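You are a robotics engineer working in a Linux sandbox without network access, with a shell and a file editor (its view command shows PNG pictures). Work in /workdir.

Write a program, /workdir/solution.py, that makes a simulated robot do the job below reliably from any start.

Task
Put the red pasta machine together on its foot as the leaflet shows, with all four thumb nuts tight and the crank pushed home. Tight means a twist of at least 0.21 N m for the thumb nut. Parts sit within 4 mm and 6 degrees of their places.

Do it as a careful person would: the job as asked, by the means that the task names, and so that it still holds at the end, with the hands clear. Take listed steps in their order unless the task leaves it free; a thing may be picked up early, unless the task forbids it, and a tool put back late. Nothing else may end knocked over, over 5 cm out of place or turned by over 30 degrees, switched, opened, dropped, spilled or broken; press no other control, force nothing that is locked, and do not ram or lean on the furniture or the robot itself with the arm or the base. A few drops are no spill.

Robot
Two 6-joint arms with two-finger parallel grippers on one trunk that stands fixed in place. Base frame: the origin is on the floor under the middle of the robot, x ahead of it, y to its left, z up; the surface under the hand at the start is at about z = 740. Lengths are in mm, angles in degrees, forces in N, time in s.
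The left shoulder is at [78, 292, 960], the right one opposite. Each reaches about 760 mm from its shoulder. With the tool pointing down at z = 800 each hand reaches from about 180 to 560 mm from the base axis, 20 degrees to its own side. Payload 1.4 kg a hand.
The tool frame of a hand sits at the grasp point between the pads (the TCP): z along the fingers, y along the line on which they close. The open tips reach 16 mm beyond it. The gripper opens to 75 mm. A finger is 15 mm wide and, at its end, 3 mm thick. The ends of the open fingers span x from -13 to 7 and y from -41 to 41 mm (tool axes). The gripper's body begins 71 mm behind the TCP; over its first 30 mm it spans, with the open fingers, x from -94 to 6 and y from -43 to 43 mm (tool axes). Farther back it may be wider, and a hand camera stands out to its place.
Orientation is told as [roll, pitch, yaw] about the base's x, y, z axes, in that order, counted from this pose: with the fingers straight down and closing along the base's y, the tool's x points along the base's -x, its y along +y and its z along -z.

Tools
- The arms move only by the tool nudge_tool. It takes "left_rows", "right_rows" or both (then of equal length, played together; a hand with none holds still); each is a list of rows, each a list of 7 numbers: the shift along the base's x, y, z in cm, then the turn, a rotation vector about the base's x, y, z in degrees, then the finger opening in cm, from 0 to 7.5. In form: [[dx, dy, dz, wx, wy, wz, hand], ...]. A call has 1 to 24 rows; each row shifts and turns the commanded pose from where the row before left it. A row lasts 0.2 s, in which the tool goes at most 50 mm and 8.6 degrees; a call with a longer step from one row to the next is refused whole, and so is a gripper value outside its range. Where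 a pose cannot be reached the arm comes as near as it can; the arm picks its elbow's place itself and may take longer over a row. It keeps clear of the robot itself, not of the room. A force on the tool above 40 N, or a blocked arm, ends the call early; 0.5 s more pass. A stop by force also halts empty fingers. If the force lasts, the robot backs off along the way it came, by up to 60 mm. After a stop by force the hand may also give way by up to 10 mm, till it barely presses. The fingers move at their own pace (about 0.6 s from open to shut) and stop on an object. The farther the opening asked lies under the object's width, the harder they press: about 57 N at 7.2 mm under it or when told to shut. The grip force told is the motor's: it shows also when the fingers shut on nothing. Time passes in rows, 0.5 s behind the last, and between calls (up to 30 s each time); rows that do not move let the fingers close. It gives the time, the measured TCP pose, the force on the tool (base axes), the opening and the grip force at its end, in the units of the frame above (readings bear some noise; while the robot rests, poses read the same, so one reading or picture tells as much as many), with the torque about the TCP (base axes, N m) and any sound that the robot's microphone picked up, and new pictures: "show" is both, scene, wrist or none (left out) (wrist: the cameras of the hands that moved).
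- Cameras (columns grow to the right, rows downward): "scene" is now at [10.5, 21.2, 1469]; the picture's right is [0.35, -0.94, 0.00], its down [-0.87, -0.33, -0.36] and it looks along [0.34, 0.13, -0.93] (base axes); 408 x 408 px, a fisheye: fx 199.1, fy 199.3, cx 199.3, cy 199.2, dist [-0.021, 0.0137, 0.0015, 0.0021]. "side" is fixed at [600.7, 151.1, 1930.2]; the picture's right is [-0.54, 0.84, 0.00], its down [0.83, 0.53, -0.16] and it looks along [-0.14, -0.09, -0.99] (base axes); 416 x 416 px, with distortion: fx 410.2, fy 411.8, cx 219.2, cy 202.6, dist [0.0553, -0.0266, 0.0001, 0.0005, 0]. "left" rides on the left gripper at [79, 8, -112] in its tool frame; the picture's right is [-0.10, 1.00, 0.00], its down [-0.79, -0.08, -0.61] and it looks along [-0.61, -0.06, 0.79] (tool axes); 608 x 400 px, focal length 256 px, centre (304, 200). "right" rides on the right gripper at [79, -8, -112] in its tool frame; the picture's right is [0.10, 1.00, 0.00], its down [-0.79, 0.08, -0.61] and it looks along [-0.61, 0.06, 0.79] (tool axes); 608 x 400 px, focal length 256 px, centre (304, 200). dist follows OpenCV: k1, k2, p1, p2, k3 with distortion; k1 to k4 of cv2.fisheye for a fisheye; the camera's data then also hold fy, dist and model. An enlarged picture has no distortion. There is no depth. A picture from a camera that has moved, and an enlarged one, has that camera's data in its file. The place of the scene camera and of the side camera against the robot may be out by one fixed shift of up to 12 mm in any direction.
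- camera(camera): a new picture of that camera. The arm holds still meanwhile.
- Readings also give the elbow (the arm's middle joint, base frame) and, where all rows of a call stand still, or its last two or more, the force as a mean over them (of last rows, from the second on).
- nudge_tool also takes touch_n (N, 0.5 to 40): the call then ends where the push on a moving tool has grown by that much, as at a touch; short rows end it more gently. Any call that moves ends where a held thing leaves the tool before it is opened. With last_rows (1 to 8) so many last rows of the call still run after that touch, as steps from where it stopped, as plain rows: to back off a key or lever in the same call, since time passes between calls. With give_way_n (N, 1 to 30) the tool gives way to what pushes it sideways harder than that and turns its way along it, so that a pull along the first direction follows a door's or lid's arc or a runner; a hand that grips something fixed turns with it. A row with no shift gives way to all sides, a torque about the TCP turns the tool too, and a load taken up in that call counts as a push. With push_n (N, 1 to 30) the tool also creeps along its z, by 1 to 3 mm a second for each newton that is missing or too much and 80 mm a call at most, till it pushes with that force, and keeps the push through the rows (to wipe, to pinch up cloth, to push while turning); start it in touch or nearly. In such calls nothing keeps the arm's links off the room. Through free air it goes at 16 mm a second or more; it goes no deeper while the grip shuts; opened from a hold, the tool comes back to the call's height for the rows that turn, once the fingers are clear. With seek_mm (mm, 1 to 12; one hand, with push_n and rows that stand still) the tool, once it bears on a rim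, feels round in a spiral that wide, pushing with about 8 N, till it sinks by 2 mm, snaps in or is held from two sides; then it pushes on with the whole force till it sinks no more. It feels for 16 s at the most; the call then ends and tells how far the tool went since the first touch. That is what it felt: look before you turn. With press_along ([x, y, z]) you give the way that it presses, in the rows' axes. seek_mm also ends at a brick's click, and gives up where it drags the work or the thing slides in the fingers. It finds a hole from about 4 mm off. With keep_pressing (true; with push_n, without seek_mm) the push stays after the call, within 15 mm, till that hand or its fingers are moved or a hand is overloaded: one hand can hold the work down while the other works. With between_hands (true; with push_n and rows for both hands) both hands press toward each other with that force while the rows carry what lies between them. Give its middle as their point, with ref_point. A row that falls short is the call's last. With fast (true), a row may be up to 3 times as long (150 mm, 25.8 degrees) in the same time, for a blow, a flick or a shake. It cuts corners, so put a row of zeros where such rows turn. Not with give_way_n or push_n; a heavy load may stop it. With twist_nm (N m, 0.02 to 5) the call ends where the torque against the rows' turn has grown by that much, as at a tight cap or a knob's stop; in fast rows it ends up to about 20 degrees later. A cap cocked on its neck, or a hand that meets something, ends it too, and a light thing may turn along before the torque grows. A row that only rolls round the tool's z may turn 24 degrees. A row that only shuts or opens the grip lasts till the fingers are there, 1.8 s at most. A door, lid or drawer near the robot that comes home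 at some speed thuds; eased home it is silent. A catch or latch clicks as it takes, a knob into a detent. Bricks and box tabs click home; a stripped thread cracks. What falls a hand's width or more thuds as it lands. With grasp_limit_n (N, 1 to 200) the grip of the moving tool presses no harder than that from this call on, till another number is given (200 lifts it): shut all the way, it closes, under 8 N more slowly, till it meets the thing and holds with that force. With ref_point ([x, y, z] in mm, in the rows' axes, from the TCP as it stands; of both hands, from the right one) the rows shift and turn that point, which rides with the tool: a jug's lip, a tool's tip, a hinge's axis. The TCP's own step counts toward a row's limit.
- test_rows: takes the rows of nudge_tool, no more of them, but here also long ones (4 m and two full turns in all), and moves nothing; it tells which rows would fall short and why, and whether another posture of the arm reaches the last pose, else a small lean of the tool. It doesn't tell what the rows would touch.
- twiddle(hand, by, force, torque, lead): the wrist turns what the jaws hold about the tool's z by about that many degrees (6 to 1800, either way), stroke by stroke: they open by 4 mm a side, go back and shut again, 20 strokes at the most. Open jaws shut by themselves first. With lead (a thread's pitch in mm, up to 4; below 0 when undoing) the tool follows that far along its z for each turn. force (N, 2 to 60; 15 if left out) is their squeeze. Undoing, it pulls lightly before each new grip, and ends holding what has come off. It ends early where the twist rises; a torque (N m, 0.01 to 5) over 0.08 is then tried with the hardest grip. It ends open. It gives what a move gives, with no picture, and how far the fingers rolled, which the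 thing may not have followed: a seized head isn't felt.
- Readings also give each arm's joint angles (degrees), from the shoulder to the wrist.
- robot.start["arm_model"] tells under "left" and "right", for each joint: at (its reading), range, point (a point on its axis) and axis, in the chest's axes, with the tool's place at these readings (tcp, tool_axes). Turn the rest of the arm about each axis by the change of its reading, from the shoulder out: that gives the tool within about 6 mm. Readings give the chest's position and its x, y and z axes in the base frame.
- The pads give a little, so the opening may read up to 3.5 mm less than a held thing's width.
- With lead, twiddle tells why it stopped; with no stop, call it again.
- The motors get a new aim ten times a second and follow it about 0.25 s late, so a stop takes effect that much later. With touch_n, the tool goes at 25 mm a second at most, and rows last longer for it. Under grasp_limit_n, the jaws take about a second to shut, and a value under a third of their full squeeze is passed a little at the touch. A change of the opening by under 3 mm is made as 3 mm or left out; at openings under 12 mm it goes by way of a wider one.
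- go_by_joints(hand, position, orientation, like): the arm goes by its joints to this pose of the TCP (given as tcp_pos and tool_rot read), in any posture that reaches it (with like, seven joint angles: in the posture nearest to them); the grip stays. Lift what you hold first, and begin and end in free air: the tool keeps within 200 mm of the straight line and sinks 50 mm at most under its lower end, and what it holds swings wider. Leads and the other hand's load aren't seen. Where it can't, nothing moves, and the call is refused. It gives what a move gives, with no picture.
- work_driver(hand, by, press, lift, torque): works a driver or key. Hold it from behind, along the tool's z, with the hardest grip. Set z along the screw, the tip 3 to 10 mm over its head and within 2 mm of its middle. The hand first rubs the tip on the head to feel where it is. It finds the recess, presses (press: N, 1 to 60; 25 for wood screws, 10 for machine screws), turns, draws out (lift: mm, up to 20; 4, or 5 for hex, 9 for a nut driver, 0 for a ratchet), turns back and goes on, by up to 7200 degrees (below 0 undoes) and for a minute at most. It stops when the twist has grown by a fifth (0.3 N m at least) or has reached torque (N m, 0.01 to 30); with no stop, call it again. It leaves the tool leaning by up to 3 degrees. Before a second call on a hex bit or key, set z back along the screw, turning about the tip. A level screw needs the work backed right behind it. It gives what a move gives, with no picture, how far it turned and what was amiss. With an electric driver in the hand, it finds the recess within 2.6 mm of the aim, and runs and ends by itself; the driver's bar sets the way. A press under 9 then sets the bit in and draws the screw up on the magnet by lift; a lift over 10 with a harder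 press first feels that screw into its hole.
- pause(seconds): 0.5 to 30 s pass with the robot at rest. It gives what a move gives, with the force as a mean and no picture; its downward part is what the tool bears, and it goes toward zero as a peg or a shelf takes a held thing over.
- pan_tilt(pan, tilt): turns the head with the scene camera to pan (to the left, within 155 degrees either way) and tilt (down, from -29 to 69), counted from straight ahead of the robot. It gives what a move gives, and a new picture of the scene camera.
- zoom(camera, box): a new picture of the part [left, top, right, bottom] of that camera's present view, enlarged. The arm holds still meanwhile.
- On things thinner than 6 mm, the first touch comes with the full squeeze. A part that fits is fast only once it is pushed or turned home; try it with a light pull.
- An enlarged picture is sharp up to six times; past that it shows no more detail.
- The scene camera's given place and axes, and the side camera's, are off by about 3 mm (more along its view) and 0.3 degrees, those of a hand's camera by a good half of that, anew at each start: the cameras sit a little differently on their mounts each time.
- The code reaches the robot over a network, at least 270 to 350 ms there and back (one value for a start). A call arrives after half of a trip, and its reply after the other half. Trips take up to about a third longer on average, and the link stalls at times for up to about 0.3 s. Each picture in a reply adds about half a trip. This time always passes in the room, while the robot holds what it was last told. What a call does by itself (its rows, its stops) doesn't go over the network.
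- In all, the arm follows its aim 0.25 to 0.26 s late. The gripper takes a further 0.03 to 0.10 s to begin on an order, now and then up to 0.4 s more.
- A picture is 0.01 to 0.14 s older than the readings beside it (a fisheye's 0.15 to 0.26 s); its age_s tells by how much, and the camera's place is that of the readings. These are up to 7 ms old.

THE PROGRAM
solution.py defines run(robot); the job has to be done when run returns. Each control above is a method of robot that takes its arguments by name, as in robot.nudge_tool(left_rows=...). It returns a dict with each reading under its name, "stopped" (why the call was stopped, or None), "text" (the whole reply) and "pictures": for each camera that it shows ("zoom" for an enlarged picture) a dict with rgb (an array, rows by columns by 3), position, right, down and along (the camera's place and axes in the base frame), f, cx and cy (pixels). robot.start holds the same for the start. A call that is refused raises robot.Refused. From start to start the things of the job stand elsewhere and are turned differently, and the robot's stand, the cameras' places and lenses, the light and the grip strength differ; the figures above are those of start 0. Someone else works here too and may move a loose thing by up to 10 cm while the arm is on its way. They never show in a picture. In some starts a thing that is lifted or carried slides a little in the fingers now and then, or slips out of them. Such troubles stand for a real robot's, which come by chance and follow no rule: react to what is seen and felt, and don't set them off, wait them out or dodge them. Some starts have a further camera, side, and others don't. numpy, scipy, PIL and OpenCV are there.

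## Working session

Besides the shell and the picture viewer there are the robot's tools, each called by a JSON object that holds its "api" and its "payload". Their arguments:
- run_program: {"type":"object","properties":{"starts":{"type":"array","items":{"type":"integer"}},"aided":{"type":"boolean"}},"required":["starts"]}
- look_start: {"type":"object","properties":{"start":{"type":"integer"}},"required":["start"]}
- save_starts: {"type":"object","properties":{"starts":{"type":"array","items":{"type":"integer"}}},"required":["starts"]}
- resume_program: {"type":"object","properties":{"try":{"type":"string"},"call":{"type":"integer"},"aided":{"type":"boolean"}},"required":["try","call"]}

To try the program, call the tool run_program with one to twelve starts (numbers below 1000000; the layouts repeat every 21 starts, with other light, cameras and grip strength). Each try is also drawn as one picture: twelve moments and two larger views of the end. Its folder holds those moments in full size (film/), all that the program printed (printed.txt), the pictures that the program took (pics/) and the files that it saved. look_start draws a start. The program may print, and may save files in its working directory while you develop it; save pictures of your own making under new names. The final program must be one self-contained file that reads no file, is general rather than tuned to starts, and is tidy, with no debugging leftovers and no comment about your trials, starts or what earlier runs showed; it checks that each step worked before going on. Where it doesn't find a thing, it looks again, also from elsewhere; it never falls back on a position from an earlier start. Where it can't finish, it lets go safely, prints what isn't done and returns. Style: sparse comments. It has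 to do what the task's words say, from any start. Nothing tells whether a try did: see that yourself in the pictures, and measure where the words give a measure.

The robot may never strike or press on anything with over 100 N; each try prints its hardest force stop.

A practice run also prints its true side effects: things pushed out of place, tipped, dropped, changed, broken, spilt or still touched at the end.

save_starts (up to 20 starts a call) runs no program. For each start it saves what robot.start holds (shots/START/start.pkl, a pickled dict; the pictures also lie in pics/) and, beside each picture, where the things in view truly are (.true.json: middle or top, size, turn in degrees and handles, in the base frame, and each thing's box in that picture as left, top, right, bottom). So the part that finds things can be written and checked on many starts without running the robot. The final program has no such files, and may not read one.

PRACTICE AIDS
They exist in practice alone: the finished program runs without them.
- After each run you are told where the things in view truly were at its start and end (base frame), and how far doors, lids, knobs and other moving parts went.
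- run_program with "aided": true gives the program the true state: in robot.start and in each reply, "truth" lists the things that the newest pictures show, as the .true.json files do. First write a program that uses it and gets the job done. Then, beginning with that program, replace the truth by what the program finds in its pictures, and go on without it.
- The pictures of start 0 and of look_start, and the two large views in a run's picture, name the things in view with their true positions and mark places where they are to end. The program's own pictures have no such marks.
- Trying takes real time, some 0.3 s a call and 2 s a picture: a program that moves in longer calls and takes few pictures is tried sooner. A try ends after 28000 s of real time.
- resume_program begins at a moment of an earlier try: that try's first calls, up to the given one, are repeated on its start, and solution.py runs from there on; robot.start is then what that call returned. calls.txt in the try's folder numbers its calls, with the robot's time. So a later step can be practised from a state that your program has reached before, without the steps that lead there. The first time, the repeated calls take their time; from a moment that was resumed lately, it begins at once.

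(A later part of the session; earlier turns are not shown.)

```bash
cd /workdir; cat src/i_hands*
```

```text
# ---------------------------------------------------------------- handling

WEIGHTS = {'dial frame': 3.0, 'crank frame': 3.0, 'chute': 1.0, 'scraper': 0.1, 'bearing': 0.2, 'roller': 1.2,
           'yoke': 0.5, 'nut': 0.1, 'hopper': 0.5, 'crank': 0.5}
# The hand's camera sees these along their length, so the head's has to help.
END_ON = ('scraper', 'roller')
NUT_OPENING, NUT_ADVANCE, LIGHT_GRIP, TWIST, PUSH = 46.0, 0.85, 12, 0.26, 32.0


class Hands:
    """Fetches parts, carries them and sets them down or in."""

    def __init__(self, arms, bench, eyes, planner):
        self.arms, self.bench, self.eyes, self.planner = arms, bench, eyes, planner
        self.gauged, self.crank_drift = {}, 0.0

    def travel(self, arm, goal, opening=None):
        if slack(goal) < 0:
            raise Trouble('out of reach')
        for other in self.arms:
            if other is not arm and not other.parked and not other.held:
                arm.parked = True
                self.travel(other, PARK)
        if arm.adrift or arm.calls > 12 and not arm.held:
            arm.reset_command()
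        opening = arm.opening if opening is None else opening
        path = [arm.q]
        for corner in self.planner.route(arm, goal, opening):
            path += arm.sweep(path[-1], corner, 30 if arm.held else 42)
            path[-1:] = [(path[-2] + 3 * corner) / 4, corner]
        arm.follow(path[1:], opening)
        arm.parked = goal is PARK or goal is ALOFT
        arm.pulse_leads = {way: lead / 2 for way, lead in arm.pulse_leads.items()}
        log('  travel', arm.name, len(path), 'rows; miss', arm.q - goal, arm.tool()[:3, 3] - arm.tool(goal)[:3, 3], 'bias', arm.bias)  # DEBUG

    def gauge(self, arm):
        """Learns an arm's errors from pictures of its fingers and of the foot."""
        if arm in self.gauged:
            return
        s, middle, good = arm.side, self.bench.foot.place[:3, 3], 0
        for k, (at, lean, yaw) in enumerate((((-115, 120, 192), 10, 10), ((-85, 90, 182), 25, -70), ((-65, 60, 192), 30, 60))):
            tool = pose(rz(-35 * s) @ ry(-lean) @ rz(yaw * s) @ DOWN, middle + np.array(at) * (1, s, 1))
            self.travel(arm, arm.joints(tool), 75)
            if k == 0:
                self.eyes.gauge_fingers(arm, self.eyes.look(arm, apply(arm.tool(), [(0, -42, 16), (0, 42, 16), (0, 0, -30)]), 8))
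            good += self.eyes.anchor(arm, self.eyes.look(arm))
        if good < 2:
            raise Trouble(f'the {arm.name} hand does not see the foot')
        self.gauged[arm] = arm.error, arm.error_cov

    def unlearn(self):
        """A part that sits askew misleads the cameras, so after repeated trouble the first gauging is trusted again."""
        for arm, gauging in self.gauged.items():
            arm.error, arm.error_cov = gauging

    def pick(self, thing, move):
        """Pinches a part as planned and lifts it."""
        arm, opening = move.arm, np.clip(move.span + 2 * move.gap, 12, 75)
        tool = thing.place @ move.tool
        self.travel(arm, arm.joints(shifted(tool, HOVER * way_out(tool))), opening)
        kind, was = thing.kind, thing.place
        if not self.eyes.spot(arm, thing, 5):
            raise Lost(thing)
        if thing.kind != kind or norm(offset(thing.place, was)[3:]) > 25:
            raise Trouble(f'the {kind} is not as it seemed')
        tool = thing.place @ move.tool
        arm.follow(arm.line(shifted(tool, 14 * way_out(tool)), 10))
        self.eyes.spot(arm, thing, 2)
        thing.upset = True
        if move.scooping:
            self.scoop(arm, thing.place @ move.tool)
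        else:
            self.pinch(arm, thing, move, opening)
        log('   width', arm.width, 'of', move.width)  # DEBUG
        if not max(move.width - 5, 1) < arm.width < move.span + 3:
            self.let_go(arm, opening)
            raise Lost(thing) if len(thing.failures) > 3 - 2 * thing.unproven else Trouble(f'missed the {thing.kind}')
        grip = inv(thing.place) @ arm.tool()
        slid = move.tool[:3, 1] @ (apply(move.tool, PINCH) - apply(grip, PINCH)) * move.tool[:3, 1]
        share = np.clip((arm.width - move.width) / (move.span - move.width + 1e-6), 0, 1)
        across = unit(share * move.tool[:3, 1] + (1 - share) * move.grip[:3, 1])
        slid += across @ (apply(move.grip, PINCH) - apply(move.tool, PINCH)) * across
        squared = angle(grip[:3, 1], across) * unit(np.cross(grip[:3, 1], across))
        arm.in_hand = arm.last_seen = arm.as_taken = inv(nudged(grip, np.r_[slid, squared], apply(grip, PINCH)))
        for giver in self.arms:
            if giver.held:
                self.let_go(giver, giver.width + 18)
        arm.held, arm.weight, thing.unproven, thing.upset = thing, WEIGHTS[thing.kind], False, False
        arm.follow(arm.line(shifted(arm.tool(), HOVER * way_out(arm.tool())), 12))
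        view = self.eyes.look(arm, apply(thing.place, thing.shape.corners), 12 + norm(squared) / 2)
        if not self.eyes.gauge_load(arm, view, 1.5 + norm(squared) / 25):
            raise Trouble(f'the {thing.kind} is not seen in the hand')

    def pinch(self, arm, thing, move, opening):
        """Lowers the open fingers round a part and shuts them, unless they have come to rest on top of it."""
        tool = thing.place @ move.tool
        lowest = np.vstack([apply(tool, LOWEST), finger_centres(tool[None], np.array([opening]))[0]])
        grazing = (lowest[:, 2] - self.bench.floor(lowest)).min() < 3
        for height, tolerance in ((14, (4, 0.4 * move.gap, 5, 3, 4, 3)), (2 * grazing, (1.8, 0.4 * move.gap, 1.5, 3, 4, 3))):
            goal = shifted(tool, height * way_out(tool))
            if height < 14:
                arm.follow(arm.line(goal, 8), free=not grazing)
            arm.trim(goal, apply(goal, PINCH), np.kron(np.eye(2), goal[:3, :3].T) / np.c_[list(tolerance)], 2)
            log('   at', height, 'miss in tool', np.kron(np.eye(2), goal[:3, :3].T) @ offset(arm.tool(), goal))  # DEBUG
        if grazing:
            arm.press(arm.line(shifted(tool, -1.5 * UP))[-1:] * 2, [np.zeros(6)] * 2, PINCH)
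            log('   grazed at', offset(arm.tool(), tool))  # DEBUG
        thin = np.ptp(apply(thing.place, thing.shape.corners)[:, 2]) < 7
        for dips in range(3):
            above = (apply(arm.tool(), PINCH) - apply(tool, PINCH))[2]
            if above > (-1 if thin else 3) and dips < 2:
                arm.dip(above + 2 * thin, PINCH, 0.5)
                log('   dipped from', above, 'to', offset(arm.tool(), tool))  # DEBUG
        if above < (4.5 if thing.kind == 'scraper' and not grazing else 7.5):
            arm.grip(0)

    def scoop(self, arm, tool):
        """Slides the lower finger over the table up to a standing scraper, and keeps it down while the jaws shut."""
        up, ahead = tool[:3, 1] * np.sign(tool[2, 1]), unit(tool[:3, 2] * (1, 1, 0))
        goal = shifted(tool, 8 * up + 2.5 * ahead)
        start = shifted(goal, 7 * UP - 9 * ahead)
        arm.follow(arm.line(start, 8), 26, free=False)
        arm.trim(start, apply(start, TIPS), np.diag([0.5, 0.5, 0.2, 0.2, 0.2, 0.2]), 2)
        for _ in range(2):
            arm.dip(max((arm.tool() - goal)[2, 3], 0) + 3, TIPS, 0.5)
            log('   landed at', offset(arm.tool(), goal))  # DEBUG
        for most in (6, 7, 7, 7):
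            left = (goal - arm.tool())[:3, 3] @ ahead
            if left > 1.8:
                path = arm.line(shifted(arm.tool(), min(left, most) * ahead - min((arm.tool() - goal)[2, 3], 6) * UP), 2)
                arm.press(path[:1] + path, [np.r_[ahead - 3 * UP, 0, 0, 0]] * (len(path) + 1), TIPS)
                log('   slid to', offset(arm.tool(), goal), arm.force)  # DEBUG
        self.eyes.note_look(arm)  # DEBUG
        if (arm.tool() - goal)[2, 3] < 10:
            openings = np.array([26, 26, 22, 22, 18, 18, 14, 14, 0, 0, 0])
            path = [arm.q + arm.sinking((30 - max(width, 10)) / 2 * up[2], TIPS) for width in openings]
            arm.send(arm.pressing(path, [np.r_[-2.5 * UP, 0, 0, 0]] * len(path), TIPS), openings, grasp_limit_n=200)
            arm.grip(0)
        log('   shut at', offset(arm.tool(), tool), arm.force)  # DEBUG

    def hand_over(self, giver):
        """A scraper that lay flat is held by its edges, so the other hand takes it by its faces."""
        thing, taker = giver.held, next(arm for arm in self.arms if arm is not giver)
        self.travel(giver, PARK)
        posture, move = self.planner.handover(giver, taker)
        log('== hand over', giver.name, posture, 'cost %.1f' % move.cost, apply(move.tool, PINCH), move.tool[:3, 2])  # DEBUG
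        self.travel(giver, posture)
        thing.failures.append((taker, move.tool))
        self.pick(thing, move)
        return taker

    def drag(self, thing, push):
        """Pushes a part over the table."""
        arm, way, was = push.arm, unit(push.shift), thing.middle()
        self.travel(arm, arm.joints(shifted(push.tool, 40 * UP)), push.width)
        for doubt, height in ((5, 20), (2, 0)):
            if not self.eyes.spot(arm, thing, doubt) and doubt == 5:
                raise Lost(thing)
            options = self.planner.pushes(thing, way, push.at, [arm], push.tool)
            if not options or norm(thing.middle() - was) > 25:
                raise Trouble(f'the {thing.kind} is not as it seemed')
            push = min(options, key=lambda other: other.cost + norm(other.shift - push.shift) / 3)
            log('   touch %.1f' % push.cost, thing.middle(), push.normal, push.width, push.shift)  # DEBUG
            start = shifted(push.tool, height * UP - 4 * push.normal)
            if norm(offset(start, arm.tool())[3:]) > 6:
                self.travel(arm, arm.joints(shifted(start, 20 * UP)), push.width)
            arm.follow(arm.line(start, 8), push.width)
        tool, normal, shift = push.tool, push.normal, push.shift
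        arm.trim(start, apply(start, PINCH), np.diag([0.5, 0.5, 0.5, 0.1, 0.1, 0.1]), 2)
        log('   above', offset(arm.tool(), start), 'lean', lean(tool), arm.q)  # DEBUG
        gone = np.r_[0, 1, 2.5, np.arange(5, norm(shift) + 4, 5.0)]
        path = arm.joints(np.array([shifted(tool, far * way - min(far / 2, 3) * UP - max(3 - far, 0) * normal) for far in gone]))
        if slack(path).min() < -1:
            raise Trouble('out of reach')
        arm.press(path, np.outer(np.minimum(gone / 10, 1), np.r_[0.4 * (way - UP), 0, 0, 0]), (0, 0, 10))
        log('   dragged', offset(arm.tool(), tool), 'of', shift, arm.force)  # DEBUG
        thing.place, thing.upset = pushed(thing, push.at, (arm.tool()[:3, 3] - tool[:3, 3]) * (1, 1, 0)), True
        arm.follow(arm.line(shifted(arm.tool(), 36 * UP), 8), free=False)
        if not self.eyes.spot(arm, thing, 8, False):
            self.bench.things.remove(thing)

    def let_go(self, arm, opening, height=HOVER):
        """Opens the hand and draws it back."""
        arm.held, arm.weight = None, 0.0
        arm.grip(opening)
        tool = arm.tool()
        paths = [arm.joints(np.array([shifted(tool, far * way) for far in np.linspace(0, height, 6)[1:]]))
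                 for way in (way_out(tool), unit(way_out(tool) - tool[:3, 2]), -tool[:3, 2])]
        paths = [path for path in paths if slack(path).min() > min(2, slack(arm.q) - 0.5)]
        arm.follow(paths[0] if paths else arm.sweep(arm.q, arm.q - (0, height / 8, 0, 0, 0, 0), 10))

    def release_opening(self, arm):
        """How wide the fingers have room to open."""
        for gap in (9, 6, 4):
            width = np.clip(arm.width + 2 * gap + 2, 12, 75)
            tips = finger_centres(arm.tool()[None], np.array([width]))
            if self.planner.clearance(tips, np.tile(FINGER_BALLS[:, 3], 2), [arm.held], 3, False)[0] > 1:
                break
        return width

    def holding(self, arm, place):
        return place @ inv(arm.in_hand)

    def set_down(self, arm, target):
        thing = arm.held
        self.travel(arm, arm.joints(self.holding(arm, shifted(target.place, target.entry * UP))))
        self.eyes.gauge_load(arm, self.eyes.look(arm, apply(thing.place, thing.shape.corners), 12))
        self.stir(arm, target, -5, 0.5, np.zeros(7))
        for _ in range(3):
            depth = self.depth(arm, target)
            if depth > -2.5:
                break
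            self.stir(arm, target, depth - 7, 0.5, np.zeros(3))
        log('   set down at', offset(thing.place, target.place))  # DEBUG
        if self.depth(arm, target) > 15:
            raise Trouble(f'the {thing.kind} does not reach the table')
        self.let_go(arm, self.release_opening(arm))
        thing.place = self.bench.rested(thing.shape, levelled(thing), thing.middle())
        thing.moves += 1
        if not self.eyes.spot(arm, thing, 5):
            raise Lost(thing)

    def put_back(self, arm):
        """Draws the part in the hand out of wherever it is, and sets it down on a free spot."""
        thing = arm.held
        if self.planner.clearance(apply(thing.place, thing.shape.at)[None], 0, [thing], table=False)[0] < 4:
            top = self.bench.foot.place[2, 3] + STUD_TOP + 15 - apply(thing.place, thing.shape.corners)[:, 2].min()
            arm.follow(arm.line(shifted(arm.tool(), np.clip(top, 10, 125) * UP), 8), free=False)
        usual = [nearest_rest(thing), RESTS[thing.kind][0]]
        hanging = [ry(-lean) @ DOWN @ arm.in_hand[:3, :3] for lean in (0, 25)]
        for rests, count, leeway in ((usual, 140, 1), (usual, 2000, 3), (hanging, 2000, 3), (hanging, 2000, 12)):
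            spot = self.planner.best_target(arm, self.planner.spots(thing, rests, count), leeway)
            if spot:
                thing.upset = rests is hanging
                return self.set_down(arm, spot)
        raise Trouble(f'there is no place to set the {thing.kind} down')

    def watch(self, arm, target, margin):
        """Sets the arm's error and the part's place in the hand right, by a picture of the part and its seat."""
        thing = arm.held
        gate = shifted(target.gate(), -4 * target.way)
        view = self.eyes.look(arm, np.vstack([apply(p, thing.shape.corners) for p in (thing.place, gate)]), margin)
        head = self.eyes.anchor(arm, view) and thing.kind in END_ON and self.eyes.glance(thing.middle())
        if not self.eyes.gauge_load(arm, view, 1.0, head):
            raise Trouble(f'the {thing.kind} is not seen in the hand')

    def aim(self, arm, target, gate):
        """Lines the part up so that the shoulder alone can take it to the gate."""
        weights = np.diag(1 / np.array(GATES[arm.held.kind][1]))
        for look in range(3):
            self.watch(arm, target, 22)
            for pulses in range(3):
                step, miss = arm.correction(self.holding(arm, gate), gate[:3, 3], weights, later=[1])
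                step[1] = 0 if 0.2 < step[1] < 1.3 else step[1] - 0.6
                log('    aim', offset(arm.held.place, gate), 'miss %.1f' % miss)  # DEBUG
                if miss < 1 + 0.2 * look and not step[1] or not step.any():
< truncated lines 259-274 >
...     places = places[-1:] * len(places)
        first = self.bench.foot.place[:3, 0]
        axes, phases = np.array([first, np.cross(target.way, first)]), np.arange(len(sways)) * np.pi / 4
        forces = np.c_[np.cos(phases), np.sin(phases)] * oval * np.c_[sways] @ axes - push * target.way
        twists = 0.11 * sways * np.sin(phases / 2) * (arm.held.kind == 'scraper' and sways[-1] > 1.5 and oval[0] == 1)
        self.force_through(arm, places, np.c_[forces, np.outer(twists, UP)])

    def force_through(self, arm, places, wrenches):
        path = arm.joints(self.holding(arm, np.array(places)))
        if slack(path).min() < -1:
            raise Trouble('out of reach')
        arm.press(path, wrenches, arm.in_hand[:3, 3])

    def sink(self, arm, target):
        """Lowers the part to its target, feeling round wherever it sticks; tells whether it has got there."""
        narrows, ovals = map(np.array, zip(*GATES[arm.held.kind][0].items()))
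        narrows = narrows - norm(target.place[:3, 3] - target.seat[:3, 3])
        stuck = 0
        while stuck < 3:
            depth = self.depth(arm, target)
            if depth < 1.2 or stuck and depth < min(4, narrows[narrows > 0].min() - 2):
                return True
            if stuck:
                stop, oval = depth - 3.5, ovals[np.argmin(np.abs(narrows - depth))]
                self.stir(arm, target, stop, 1.8, np.linspace(0.4, 1.6, 22) + 0.8 * stuck, oval)
            else:
                stop = max(*(narrows[narrows < depth + 2] - 4), depth - 28, -2.5)
                plumb = depth > narrows.max() and target.way[2] > 0.9
                self.stir(arm, target, stop, 2.2, np.full(int((depth - stop) / 5) + 7, 1 - 0.5 * plumb), plumb=plumb)
            log('   sink', stuck, 'at', offset(arm.held.place, target.place), 'stop %.1f' % stop, arm.force)  # DEBUG
            stuck = 0 if self.depth(arm, target) < stop + 1.8 else stuck + 1
        return False

    def approaches(self, arm, target):
        """The lead-ins that the arm has reach and room for, best first."""
        gate, rated = target.gate(), []
        for first, stages in lead_ins(arm.held.kind):
            tools = self.holding(arm, gate @ np.array([first] + [stage[0] for stage in stages]))
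            q, cost = self.planner.strain(arm, tools, 10 * UP, 25, 1)
            if np.isfinite(cost).all():
                room = self.planner.arm_clearance(arm, q, [arm.width], [arm.held], 4).min()
                outward = gate[:3, :3] @ stages[0][1][:3] @ unit((gate[:3, 3] - self.bench.foot.place[:3, 3]) * X)
                rated.append((cost.max() - 2 * room - 3 * outward * (arm.held.kind == 'bearing'), first, stages))
        return [(first, stages) for _, first, stages in sorted(rated, key=lambda r: r[0])[:2]] or [(np.eye(4), [])]

    def lead_in(self, arm, gate, first, stages):
        down = np.r_[-1.5 * UP, 0, 0, 0]
        places, wrenches = [gate @ shifted(first, -z * UP) for z in (-1, 1, 2.5, 2.5)], [down] * 4
        for place, wrench, rows in stages:
            start, before, step = places[-1], wrenches[-1], offset(gate @ place, places[-1])
            wrench = down + np.kron(np.eye(2), gate[:3, :3]) @ wrench
            for share in np.linspace(0, 1, rows + 1)[1:]:
                places.append(nudged(start, share * step))
                wrenches.append(before + share * (wrench - before))
        self.force_through(arm, places, wrenches)
        log('   led in to', offset(arm.held.place, gate))  # DEBUG

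    def insert(self, arm, target):
        """Takes the part in the hand through its gate and down to its seat."""
        kind, ways = arm.held.kind, self.approaches(arm, target)
        self.travel(arm, arm.joints(self.holding(arm, shifted(target.gate() @ ways[0][0], 14 * target.way))))
        self.watch(arm, target, 200)
        if kind == 'nut':
            return self.start_nut(arm, target)
        along, swing = target.place[:3, 1], arm.jacobian(target.place[:3, 3])[:3, 1]
        aside = np.clip(12 * (swing @ along) / swing[2], -2, 2) * (kind == 'roller')
        sight = (target.gate() - arm.camera())[:3, 3]
        doubtful = np.r_[0, 0, 0, 0.3 * UP] if kind in END_ON else np.r_[unit(sight - sight @ target.way * target.way), 0, 0, 0]
        for attempt, farther in enumerate((0, 1.5, 0, -1.5, 3, -3)):
            first, stages = ways[attempt // 2 % len(ways)]
            gate = nudged(target.gate(), farther * doubtful)
            arm.follow(arm.line(self.holding(arm, shifted(gate @ first, aside * along + 5 * target.way)), 6), free=not attempt)
            self.aim(arm, target, shifted(gate @ first, aside * along))
            target.adopt(arm.held)
            if stages:
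                self.lead_in(arm, gate, first, stages)
            if self.sink(arm, target) and kind == 'chute':
                self.stir(arm, target, target.seat[2, 3] - target.place[2, 3] - 2, 1.8, np.linspace(0.8, 3, 20), (1, 0.3))
            self.watch(arm, target, 22)
            off = offset(arm.held.place, target.place)[:3]
            log('   ended at', offset(arm.held.place, target.place), 'aside', aside)  # DEBUG
            deep = self.depth(arm, target) < {'crank': 8, 'roller': 2.6 + attempt / 4}.get(kind, 4.3)
            sideways = np.cross(off, target.way)
            if deep and norm(sideways @ along if kind in END_ON else sideways) < 4 and angle(arm.held.place[:3, 1], along) < 4:
                return
            aside = np.clip(aside - 0.6 * off @ along, -3, 3) * (kind in END_ON)
        raise Trouble(f'the {kind} does not go in')

    def peck(self, arm, target):
        """Lowers the nut till it rests on its stud; tells how high it stands there, as felt and seen."""
        goal, touches, felt = 4.5, 0, self.depth(arm, target)
        while touches < 2 and goal > -8 and felt > 6.6:
            arm.dip(felt - goal, arm.in_hand[:3, 3], 0.6)
            log('   dipped to', offset(arm.held.place, target.place), arm.force)  # DEBUG
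            sunk, felt = felt - self.depth(arm, target), self.depth(arm, target)
            touching = felt < 11 or norm(arm.force) > 10
            goal, touches = goal - (2.5 if touching else 5), touches + (touching and (sunk < 0.8 or not touches))
        self.watch(arm, target, 22)
        log('   nut at', offset(arm.held.place, target.place))  # DEBUG
        seen, astray = self.depth(arm, target), norm(offset(arm.held.place, target.place)[:2]) > 4.5
        return max((felt + seen) / 2, seen - 1, 9 * astray)

    def start_nut(self, arm, target):
        """Sets the nut on its stud and gives it a first turn.

        The camera tells distance poorly, so each try goes to where the stud is likeliest to be after the misses.
        The tip has entered when the nut stands clearly low, or well below where it stood after a miss."""
        arm.follow(arm.line(self.holding(arm, shifted(target.gate(), 10 * UP)), 6))
        target.place = self.eyes.gauge_stud(arm, target.place)
        sight = unit((target.place - arm.camera())[:3, 3] * (1, 1, 0))
        grid = np.mgrid[-4:3:0.25, -2:2:0.25].reshape(2, -1).T
        spots, odds = grid @ [sight, np.cross(UP, sight)], np.exp(-norm((grid + (0.6, 0.1)) / (1.5, 0.6), axis=1) ** 2 / 2)
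        entered = 7.15
        for _ in range(16):
            likeliest = max(spots, key=lambda spot: odds @ np.exp(-norm(spots - spot, axis=1) ** 2))
            self.aim(arm, target, shifted(target.gate(), likeliest))
            height = self.peck(arm, target)
            if height < entered:
                break
            entered = np.clip(height - 2.3, entered, 8.3)
            missed = np.exp(-norm((spots - (arm.held.place - target.place)[:3, 3])[:, :2], axis=1) ** 2)
            odds *= 1 - (0.8 if height > 8.3 else 0.55) * missed
            for _ in range(4):
                if self.depth(arm, target) < 12:
                    arm.pulse(arm.sinking(self.depth(arm, target) - 15, arm.in_hand[:3, 3]))
        else:
            raise Trouble('the nut does not go on')
        target.adopt(arm.held)
        start = shifted(target.place, (self.depth(arm, target) - 2) * UP)
        places = np.array([start @ pose(rz(-a)) for a in range(8, 180, 8)])
        q, cost = self.planner.strain(arm, self.holding(arm, places), 20 * UP, 36, 6)
        free = np.isfinite(cost)
        free[free] = self.planner.arm_clearance(arm, q[free], [arm.width + 14], [arm.held], 6) > -1
        count = int(np.cumprod(free).sum())
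        log('   first stroke', count * 8)  # DEBUG
        if count:
            self.force_through(arm, places[:count], [np.r_[-1.8 * UP, 0, 0, 0]] * count)

    def twists(self, arm, nut, path):
        """Makes a stroke in short steps, and yields the twist about the nut's axis after each."""
        aims = [arm.rest_aim(q) + way * arm.band(q) for q, way in zip(path, arm.leads(path, arm.LEAST_STEP))]
        for i in range(2, min(len(path), 23), 2):
            arm.send([aims[i - 1], aims[i], aims[i]])
            yield arm.torque[2] + np.cross((arm.tool() - nut.place)[:3, 3], arm.force)[2] / 1000

    def tighten(self, arm, nut, path, idle, firm):
        """A stroke with the hardest grip; counts on the steps in a row in which the nut withstands the twist."""
        try:
            for twist, friction in zip(self.twists(arm, nut, path), idle):
                firm = (firm + 1) * (twist - friction > TWIST)
                log('    twist %.2f idle %.2f' % (twist, friction))  # DEBUG
                if firm > 1:
                    break
        except Slipped:
            firm += 1
        arm.grip(NUT_OPENING, LIGHT_GRIP)
        if arm.adrift:
            arm.reset_command()
        return firm

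    def screw_down(self, nut, seat):
        """Runs a nut down its stud with a light grip, then with the hardest till it is tight.

        The joints' friction shows in the twist, so a stroke with open fingers is made first to tell it."""
        nut.place = shifted(seat, (nut.place - seat)[2, 3] * UP)
        arm, tools = self.planner.stroke(nut)
        log('== screw', arm.name, 'lean', lean(tools[0]), 'range', 6 * (len(tools) - 1))  # DEBUG
        self.travel(arm, arm.joints(shifted(tools[0], 24 * way_out(tools[0]))), NUT_OPENING)
        self.eyes.anchor(arm, self.eyes.look(arm), nut)
        arm.follow(arm.line(tools[0], 8))
        tools, turns = inv(nut.place) @ tools, (len(tools) - 1) / 60
        lead, idle, firm, seen = np.zeros(6), [], 0, True
        try:
            for count in range(int(18 / turns)):
                if count % 3 == 0 or idle or not seen:
                    seen = self.eyes.gauge_nut(arm, nut, seat)
                    goal = nut.place @ tools[0]
                    arm.trim(goal, apply(goal, PINCH), np.kron(np.eye(2), goal[:3, :3].T) / np.c_[[2, 3, 2, 4, 5, 20]], 2)
                height, path = (nut.place - seat)[2, 3], arm.joints(nut.place @ tools)
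                log('   height %.2f' % height)  # DEBUG
                legs = []
                if idle or not seen:
                    arm.grip(0)
                    if abs(arm.width - 26) > 4:
                        nut.failures.append((arm, tools[0]))
                        raise Trouble('missed the nut') if seen or len(nut.failures) < 3 else Lost(nut)
                if idle:
                    firm = self.tighten(arm, nut, path, idle, firm)
                    if firm > 1 and height < 2:
                        return
                elif height < 0.4 or count * turns > 12:
                    arm.grip(NUT_OPENING)
                    idle = list(self.twists(arm, nut, path))
                else:
                    legs = [(paced(path), 0)]
                last = len(path) - 1 if legs else np.argmin(norm(path - arm.q, axis=1))
                arm.stride(legs + [(paced(path[last::-1]), NUT_OPENING)], lead, grasp_limit_n=LIGHT_GRIP)
                lead = np.clip(lead + 0.6 * (path[0] - arm.q), -2, 2)
                nut.place = shifted(nut.place, -min(NUT_ADVANCE * turns, height) * UP)
            raise Trouble('the nut does not get tight')
        finally:
            self.let_go(arm, NUT_OPENING, 30)

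    def swing_down(self, arm, seat):
        """Lets the crank down along its arc, the handle turning in a light grip."""
        start, tool = offset(inv(seat) @ arm.held.place, np.eye(4))[4], arm.tool()
        handles = np.array([apply(seat @ pose(ry(a)), HANDLE) for a in np.linspace(start, 0, 19)])
        q, cost = self.planner.strain(arm, raised(np.array([tool] * 19), handles - handles[0] + 1.5 * seat[:3, 1]), 20 * UP, 30, 2)
        free = np.isfinite(cost)
        free[free] = self.planner.arm_clearance(arm, q[free], [arm.width + 10], [arm.held], 6) > -1
        count = int(np.cumprod(free).sum())
        log('   swing down from', start, 'steps', count)  # DEBUG
        if count > 1:
            arm.grip(0, 3)
            arm.follow(q[1:count], free=False)

    def push_home(self, crank, seat):
        """Takes the crank by its hub, turns it to hang straight down and presses it in."""
        way, crank.place = seat[:3, 1], seat
        arm, grip = self.planner.pushing_grip(crank, seat)
        log('== push', arm.name, (seat @ grip)[:3, 2], arm.joints(seat @ grip))  # DEBUG
        tool = shifted(seat @ grip, -8 * way)
        self.travel(arm, arm.joints(shifted(tool, 35 * way_out(tool))), 42)
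        try:
            off = self.eyes.gauge_crank(arm, crank, seat)
            tool = seat @ pose(ry(off[4]), (0, min(off[1], 0), 0)) @ grip
            for height in (14, 0):
                goal = shifted(tool, height * way_out(tool))
                arm.follow(arm.line(goal, 8))
                self.eyes.anchor(arm, self.eyes.look(arm, apply(seat, crank.shape.corners), 40))
                arm.trim(goal, apply(goal, PINCH), np.kron(np.eye(2), goal[:3, :3].T) / np.c_[[1.5, 3, 1.5, 3, 4, 3]], 2)
            arm.grip(0)
            log('   width', arm.width)  # DEBUG
            if abs(arm.width - 19) > 3:
                crank.failures.append((arm, grip))
                raise Trouble('missed the crank')
            goal = nudged(arm.tool(), np.r_[(0.5 - off[1]) * way, -(off[4] + self.crank_drift) * way], seat[:3, 3])
            for _ in range(2):
                arm.follow(arm.line(goal, 3), free=False)
            ramp = PUSH * np.r_[np.linspace(0, 1, 11), np.ones(5), np.linspace(1, 0, 8)]
            arm.press([arm.joints(goal)] * len(ramp), np.outer(ramp, np.r_[way, 0, 0, 0]), apply(inv(goal), seat[:3, 3]))
            log('   pushed', offset(arm.tool(), goal), arm.force)  # DEBUG
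        finally:
            self.let_go(arm, 42, 35)
        off = self.eyes.gauge_crank(arm, crank, seat)
        self.crank_drift = np.clip(self.crank_drift + 0.4 * off[4], -6, 6)
        if off[1] < -3.8 or abs(off[4]) > 3.5:
            raise Trouble('the crank is not home')


class Lost(Trouble):
    """A part is not where it was."""

    def __init__(self, thing):
        super().__init__(f'the {thing.kind} is gone')
        self.thing = thing
```

```bash
cd /workdir; cat src/j_job*; cat dev.py
```

```text
# ---------------------------------------------------------------- the job

# Where a hand looks round from, and how it is turned there.
LOOKOUTS = [((520, 270, 910), -55), ((330, 170, 1010), -45), ((400, 300, 1000), 10)]


class Job:
    def __init__(self, robot):
        self.bench, self.arms = Bench(), [Arm(robot, name) for name in SIDES]
        self.eyes, self.planner = Eyes(robot, self.bench, self.arms), Planner(self.bench, self.arms)
        self.hands = Hands(self.arms, self.bench, self.eyes, self.planner)
        self.to_do, self.placed, self.unfound = [slot for step in STEPS for slot in step], None, []

    def begin(self):
        for arm in self.arms:
            lifted = np.r_[0.7 * arm.q[0], PARK[1:]]
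            arm.follow(arm.sweep(arm.q, lifted) + arm.sweep(lifted, ALOFT))
            arm.parked = True
        self.eyes.survey()

    def seat(self, slot):
        return self.bench.foot.place @ pose(rz(slot[2]), slot[1])

    def shift(self, thing, dearest=70):
        """One go at bringing a part to a handier place; tells whether there was a way."""
        goals = goals_for(thing.kind, self.seat(next(slot for slot in self.to_do if slot[0] == thing.kind)))
        move = self.planner.plan(thing, goals, True)
        if move and move.cost < dearest:
            self.carry(thing, move, goals, True)
            return True
        if thing.kind == 'scraper' and np.isfinite(dearest):
            return False
        cost, push = self.planner.drag(thing)
        if cost < dearest:
            log('== drag', thing.kind, push.arm.name, thing.middle(), push.shift, 'cost %.1f' % cost)  # DEBUG
            thing.moves += 1
            self.hands.drag(thing, push)
        return cost < dearest

    def clear_back(self):
        """Fetches a part that the machine would hide from the hands; tells whether there was one."""
        for thing in self.bench.things:
            x, y, _ = apply(inv(self.bench.foot.place), thing.middle())
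            if x > 50 and abs(y) < 170 and thing.kind not in FRAMES and thing.moves < 12:
                if np.isinf(self.planner.hardship(thing, thing.place)) and self.fetch([thing]):
                    return True
        return False

    def fetch(self, things):
        """One go at bringing one of these parts within reach, if need be by moving its neighbours away."""
        loose = [t for t in self.bench.things if not t.fitted and not self.bench.in_machine(t)]
        things = [t for t in things if t in loose]
        gaps = {other: min(t.shape.distance(apply(inv(t.place) @ other.place, other.shape.at)).min() for t in things)
                for other in loose if things and other not in things and not other.moves}
        neighbours = sorted((other for other in gaps if gaps[other] < 125), key=gaps.get)
        return any(self.shift(t) for t in things + neighbours) or any(self.shift(t, np.inf) for t in things)

    def carry(self, thing, move, goals, aside=False):
        """Picks a part up; gives the goal that it can be taken to, or sets it down."""
        arm = move.arm
        log('== %s %s from' % (thing.kind, arm.name), thing.middle(), 'to', move.target.place[:3, 3], 'cost %.1f final %d rough %d gap %d' % (move.cost, move.target.final, move.rough, move.gap), 'lean', lean(thing.place @ move.tool), lean(move.target.place @ move.grip), 'slant', rotvec(inv(move.grip) @ move.tool).round(), 'pinch', apply(move.grip, PINCH), move.grip[:3, 1])  # DEBUG
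        thing.failures.append((arm, move.tool))
        self.hands.pick(thing, move)
        targets = goals if move.target.final else [move.target]
        if thing.kind == 'scraper' and move.width > 4:
            arm, targets = self.hands.hand_over(arm), [] if aside else goals
        target = self.planner.best_target(arm, targets)
        target = target or self.planner.best_target(arm, self.planner.waystations(thing, goals))
        if not target:
            return self.hands.put_back(arm)
        if target.final:
            return target
        self.hands.set_down(arm, target)
        thing.failures.pop()

    def mount(self, kind, seat):
        """One go at bringing a part of this kind to its seat or nearer to it."""
        goals, things = goals_for(kind, seat), [t for t in self.bench.things if t.kind == kind and not t.fitted]
        for thing, goal in itertools.product(filter(self.bench.in_machine, things), goals):
            if misfit(thing, goal.seat) < 1:
                thing.place, thing.fitted, self.placed = shifted(goal.seat, 6 * UP * (kind == 'nut')), True, thing
                return
        plans = [plan for plan in ((self.planner.plan(t, goals), t) for t in things) if plan[0]]
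        if not plans:
            if self.fetch(things):
                return
            raise Trouble(f'no {kind} can be reached')
        move, thing = min(plans, key=lambda plan: plan[0].cost + 6 * (not plan[0].target.final))
        target = self.carry(thing, move, goals)
        if not target:
            return
        arm = next(arm for arm in self.arms if arm.held)
        log('   goal', offset(target.place, seat), 'lean', lean(target.place @ inv(arm.in_hand)))  # DEBUG
        self.hands.insert(arm, target)
        thing.fitted, thing.fittings, thing.failures, self.placed = True, thing.fittings + 1, [], thing
        if kind == 'crank':
            self.hands.swing_down(arm, seat)
        self.hands.let_go(arm, self.hands.release_opening(arm))
        if kind not in ('nut', 'crank') and not self.eyes.check_seat(arm, thing, target.seat):
            self.placed = None
            raise Trouble(f'the {kind} does not sit right')

    def step(self, slot):
        """One go at a step of the leaflet; tells whether it is done."""
        kind, seat = slot[0], self.seat(slot)
        if not any(t.fitted for t in self.bench.things) and self.clear_back():
            return False
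        if not self.placed:
            self.mount(kind, seat)
            if self.placed and kind in ('nut', 'crank'): self.checkpoint()  # DEBUG
        if not self.placed:
            return False
        if kind == 'nut':
            self.hands.screw_down(self.placed, seat)
        if kind == 'crank':
            self.hands.push_home(self.placed, seat)
        self.placed = None
        return True

    def search(self):
        """Looks for the missing parts from the head, then through the hands' cameras."""
        for arm in self.arms:
            if np.abs(arm.q - ALOFT).max() > 12:
                self.hands.travel(arm, ALOFT)
        self.eyes.look_over()
        for arm, (at, yaw) in itertools.product(self.arms, LOOKOUTS):
            if self.bench.missing():
                self.hands.travel(arm, arm.joints(pose(rz(yaw * arm.side) @ ry(-15) @ DOWN, np.multiply(at, (1, arm.side, 1)))))
                self.eyes.look_round(arm)
        self.unfound = self.bench.missing()
        if self.unfound:
            self.bench.phantoms = []

    def empty_hands(self, trouble=None):
        for arm in self.arms:
            thing = arm.held
            if thing and thing.fitted:
                self.hands.let_go(arm, arm.width + 16)
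            elif thing and (isinstance(trouble, Slipped) or arm.width < 1):
                place = thing.place
                self.hands.let_go(arm, max(arm.opening, 30))
                if not self.eyes.find_fallen(arm, thing, place):
                    self.bench.things.remove(thing)
            elif thing:
                self.hands.put_back(arm)

    def recover(self, trouble):
        if isinstance(trouble, Lost):
            self.bench.things.remove(trouble.thing)
            self.bench.phantoms += [trouble.thing] * trouble.thing.unproven
            self.placed = None
        self.empty_hands(trouble)

    def work(self):
        trouble, setbacks = None, 0
        while self.to_do and setbacks < 30:
            try:
                if trouble:
                    self.recover(trouble)
                    if setbacks > 2.5 and not self.placed:
                        self.hands.unlearn()
                for arm in self.arms:
                    self.hands.gauge(arm)
                trouble, puzzled, kind = None, trouble and setbacks > 3 and not self.placed, self.to_do[0][0]
                self.checkpoint()  # DEBUG
                at_hand = self.placed or any(t.kind == kind and not t.fitted for t in self.bench.things)
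                if self.bench.missing() != self.unfound or not at_hand or puzzled:
                    self.search()
                setbacks += 0.5
                if self.step(self.to_do[0]):
                    self.to_do, setbacks = self.to_do[1:], 0
            except Exception as error:
                if isinstance(error, Done): raise  # DEBUG
                trouble, setbacks = error, setbacks + 1
                log('TROUBLE', error if isinstance(error, Trouble) else traceback.format_exc())  # DEBUG
                self.troubles = getattr(self, 'troubles', 0) + 1  # DEBUG
                if self.troubles > SETUP.get('troubles', 4): raise  # DEBUG
        if self.to_do:
            raise trouble or Trouble(f'no headway with the {self.to_do[0][0]}')

    def finish(self):
        """Leaves the hands empty and clear."""
        for arm in self.arms:
            for action in (self.empty_hands, lambda: self.hands.travel(arm, PARK)):
                try:
                    action()
                except Exception as error:
                    print(f'The {arm.name} hand could not be cleared: {error}')


def run(robot):
    job = Job(robot)
    try:
        job.begin()
        job.work()
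    except Exception as error:
        print(f'Stopped: {error}')
    job.finish()
    print('Not done: ' + ', '.join(kind for kind, _, _ in job.to_do) if job.to_do else 'The pasta machine is put together.')


# ---- development harness (not part of the final program)
import os, pickle, time, traceback, json
np.set_printoptions(precision=2, suppress=True, linewidth=220)
LOG = open('log.txt', 'w')
CLOCK = {'t': 0.0, 'n': 0, 'pic': 0}
def log(*a): print('%4d %5.0f' % (CLOCK['n'], CLOCK['t']), *a, file=LOG, flush=True)
def lean(T): return round(angle(T[:3, 2], -UP))
class Done(Exception): pass
class Counted:
    def __init__(self, robot): self._r, self.start, self.Refused = robot, robot.start, robot.Refused
    def __getattr__(self, name):
        def call(**k):
            cpu = time.process_time() - CLOCK.get('cpu', time.process_time()); CLOCK['sum'] = CLOCK.get('sum', 0) + cpu
            if cpu > 1.5: log('      cpu %.1f' % cpu)
            try: r = getattr(self._r, name)(**k)
            except self.Refused as e: log('REFUSED', name, e); raise
            finally: CLOCK['cpu'] = time.process_time()
            if CLOCK['t'] - CLOCK.setdefault('t0', CLOCK['t']) > SETUP.get('secs', 1e9): raise Done()
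            CLOCK['n'] += 1; CLOCK['t'] = r.get('time_s', CLOCK['t'])
            odd = [l for l in r['text'].split('\n') if l.split(':')[0] not in KEYS and 'joints allow' not in l and 'mean force' not in l and 'truth' not in l and 'stops so far' not in l] if name != 'zoom' else []
            if r.get('stopped') or (odd and name not in ('pan_tilt',)): log('  TEXT', r.get('stopped'), odd)
            if r.get('truth'):
                CLOCK['truth'] = r['truth']['things'] if isinstance(r['truth'], dict) else r['truth']
                with open('truth.pk', 'ab') as f: pickle.dump((CLOCK['n'], CLOCK['truth']), f)
            return r
        return call
KEYS = {h + '_' + k for h in SIDES for k in ('tcp_pos', 'tool_rot', 'contact_force', 'wrist_torque', 'gripper_width', 'grip_force', 'joint angles', 'elbow')} | {'time_s', 'chest position', 'chest axes', 'head pan, tilt', ''}
def overlay(view, tag, sets, screens):
    os.makedirs('n', exist_ok=True); im = view.rgb[:, :, ::-1].copy()
    for bodies, col in sets:
        for p in view.edges(bodies, screens)[1]: cv2.circle(im, tuple((p * 8).astype(int)), 6, col, -1, cv2.LINE_AA, 3)
    CLOCK['pic'] += 1; cv2.putText(im, '%d %s' % (CLOCK['n'], tag), (3, 14), 0, 0.5, (0, 255, 255), 1); cv2.imwrite('n/%04d_%s.jpg' % (CLOCK['n'], tag), im)
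def dump(view, tag, **k):
    os.makedirs('n', exist_ok=True)
    save('n/%04d_%s.pk' % (CLOCK['n'], tag), dict(jpg=cv2.imencode('.png', view.rgb)[1] if False else None, f=view.f, centre=view.centre, place=view.place, **k))
def note(self, view, tag, fit, bodies, screens):
    log('    ', tag, fit.twist, 'q %.2f n %d' % (fit.quality, fit.count))
    overlay(view, tag, [([(s, fit.motion @ p) for s, p in bodies], (255, 255, 0))], screens)
    dump(view, tag, bodies=bodies, screens=screens, motion=fit.motion)
def note_sighting(self, view, thing, seen, screens):
    log('     spot', [(offset(s.place, thing.place), 'agree %.2f q %.2f shown %.2f' % (s.agreement, s.quality, s.shown)) for s in seen[:1]])
    overlay(view, 'spot', [([(thing.shape, s.place)], (255, 255, 0)) for s in seen[:1]] or [([thing.body()], (0, 0, 255))], screens)
    dump(view, 'spot', bodies=[thing.body()], screens=screens, motion=seen[0].place @ inv(thing.place) if seen else np.eye(4))
Eyes.note, Eyes.note_sighting = note, note_sighting
def note_look(self, arm):
    if SETUP.get('looks'):
        overlay(self.look(arm, apply(arm.tool(), [(0, -20, 16), (0, 20, 16), (-30, 0, 30)]), 12), 'look', [([t.body() for t in self.bench.things if t.kind == 'scraper'], (255, 255, 0))], arm.gripper())
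Eyes.note_look = note_look
_send = Arm.send
def send(self, aims, *a, **k):
    q0 = self.q
    try: return _send(self, aims, *a, **k)
    finally:
        import inspect; fr = inspect.currentframe().f_back
        with open('moves.pk', 'ab') as f: pickle.dump(dict(n=CLOCK['n'], side=self.side, q0=q0, aims=np.array(aims), q=self.q, by=fr.f_code.co_name, free=fr.f_locals.get('free'), held=self.held.kind if self.held else None, in_hand=self.in_hand, force=self.force, error=self.error, torque=getattr(self, 'torque', None)), f)
Arm.send = send
def named():
    d = {('shape', k): v for k, v in SHAPES.items()}; d.update({('finger', k): v for k, v in FINGERS.items()}); d['rail', 0] = RAIL
    d.update({('class', k): v for k, v in globals().items() if isinstance(v, type) and v.__module__ == Job.__module__}); return d
def save(path, what):
    ids = {id(v): k for k, v in named().items()}
    class P(pickle.Pickler):
        def persistent_id(s, o): return ('robot', 0) if isinstance(o, Counted) else ('none', 0) if isinstance(o, Sighting) else ('dict', 0) if isinstance(o, dict) and any(isinstance(v, Grasps) for v in o.values()) else ids.get(id(o))
    with open(path, 'wb') as f: P(f).dump(what)
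def restore(path, robot=None):
    d = named(); d['robot', 0] = robot; d['none', 0] = None; d['dict', 0] = {}
    class U(pickle.Unpickler):
        def persistent_load(s, k): return d[k]
    return U(open(path, 'rb')).load()
def checkpoint(self):
    save('ck_%04d.pk' % CLOCK['n'], self); log('CHECKPOINT', len(self.to_do)); print(CLOCK['n'], CLOCK['t'], file=open('cks.txt', 'a'))
    if len(self.to_do) <= SETUP.get('until', -1): raise Done()
Job.checkpoint = checkpoint
def slots(*kinds): return [s for step in STEPS for s in step if s[0] in kinds]
def run(robot):
    robot = Counted(robot); t0 = time.time()
    try:
        if robot.start['time_s'] > 0:
            import glob; START = int(os.getcwd().split('start')[-1].split('_')[0])
            found = [l.split() + [f] for f in sorted(glob.glob('/workdir/runs/*_start%d/cks.txt' % START)) for l in open(f)]
            n, t, f = min(found[::-1], key=lambda c: abs(float(c[1]) - robot.start['time_s']))
            CLOCK['n'] = int(n); CLOCK['t'] = robot.start['time_s']; log('from', f, n, t)
            job = restore(f.replace('cks.txt', 'ck_%04d.pk' % int(n)), robot); job.__dict__.setdefault('placed', None); job.__dict__.setdefault('unfound', []); job.bench.__dict__.setdefault('phantoms', []); [a.__dict__.setdefault('adrift', False) for a in job.arms]; job.troubles = 0
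            job.eyes.arms = job.arms
            if not hasattr(job.eyes, 'whole'): job.eyes.whole = robot.pan_tilt(pan=0, tilt=55)['pictures']['scene']
            for t in job.bench.things: t.__dict__.setdefault('upset', False); t.__dict__.setdefault('evidence', np.zeros((2, 2)))
            for a in job.arms: log('resumed', a.name, solve(a.side, a.read_tool(robot.start)) - a.q)
        else:
            job = Job(robot); job.begin()
        (globals()[SETUP['call_fn']] if SETUP.get('call_fn') else Job.work)(job)
        job.finish(); log('FINISHED')
    except Done: log('DONE')
    except Exception: log(traceback.format_exc()); print(traceback.format_exc().split('\n')[-2][:100])
    try: job.checkpoint()
    except Exception: pass
    print('left', len(job.to_do), 'calls', CLOCK['n'], 'sim', round(CLOCK['t']), 'real', round(time.time() - t0), 'cpu', round(CLOCK.get('sum', 0)))
def true_of(name, near):
    ts = [t for t in CLOCK.get('truth') or [] if name in t['name']] if isinstance(CLOCK.get('truth'), list) else []
    t = min(ts, key=lambda t: norm(np.array(t['centre']) - near), default=None)
    return t and {k: t[k] for k in ('centre', 'yaw', 'tilt') if k in t}
```

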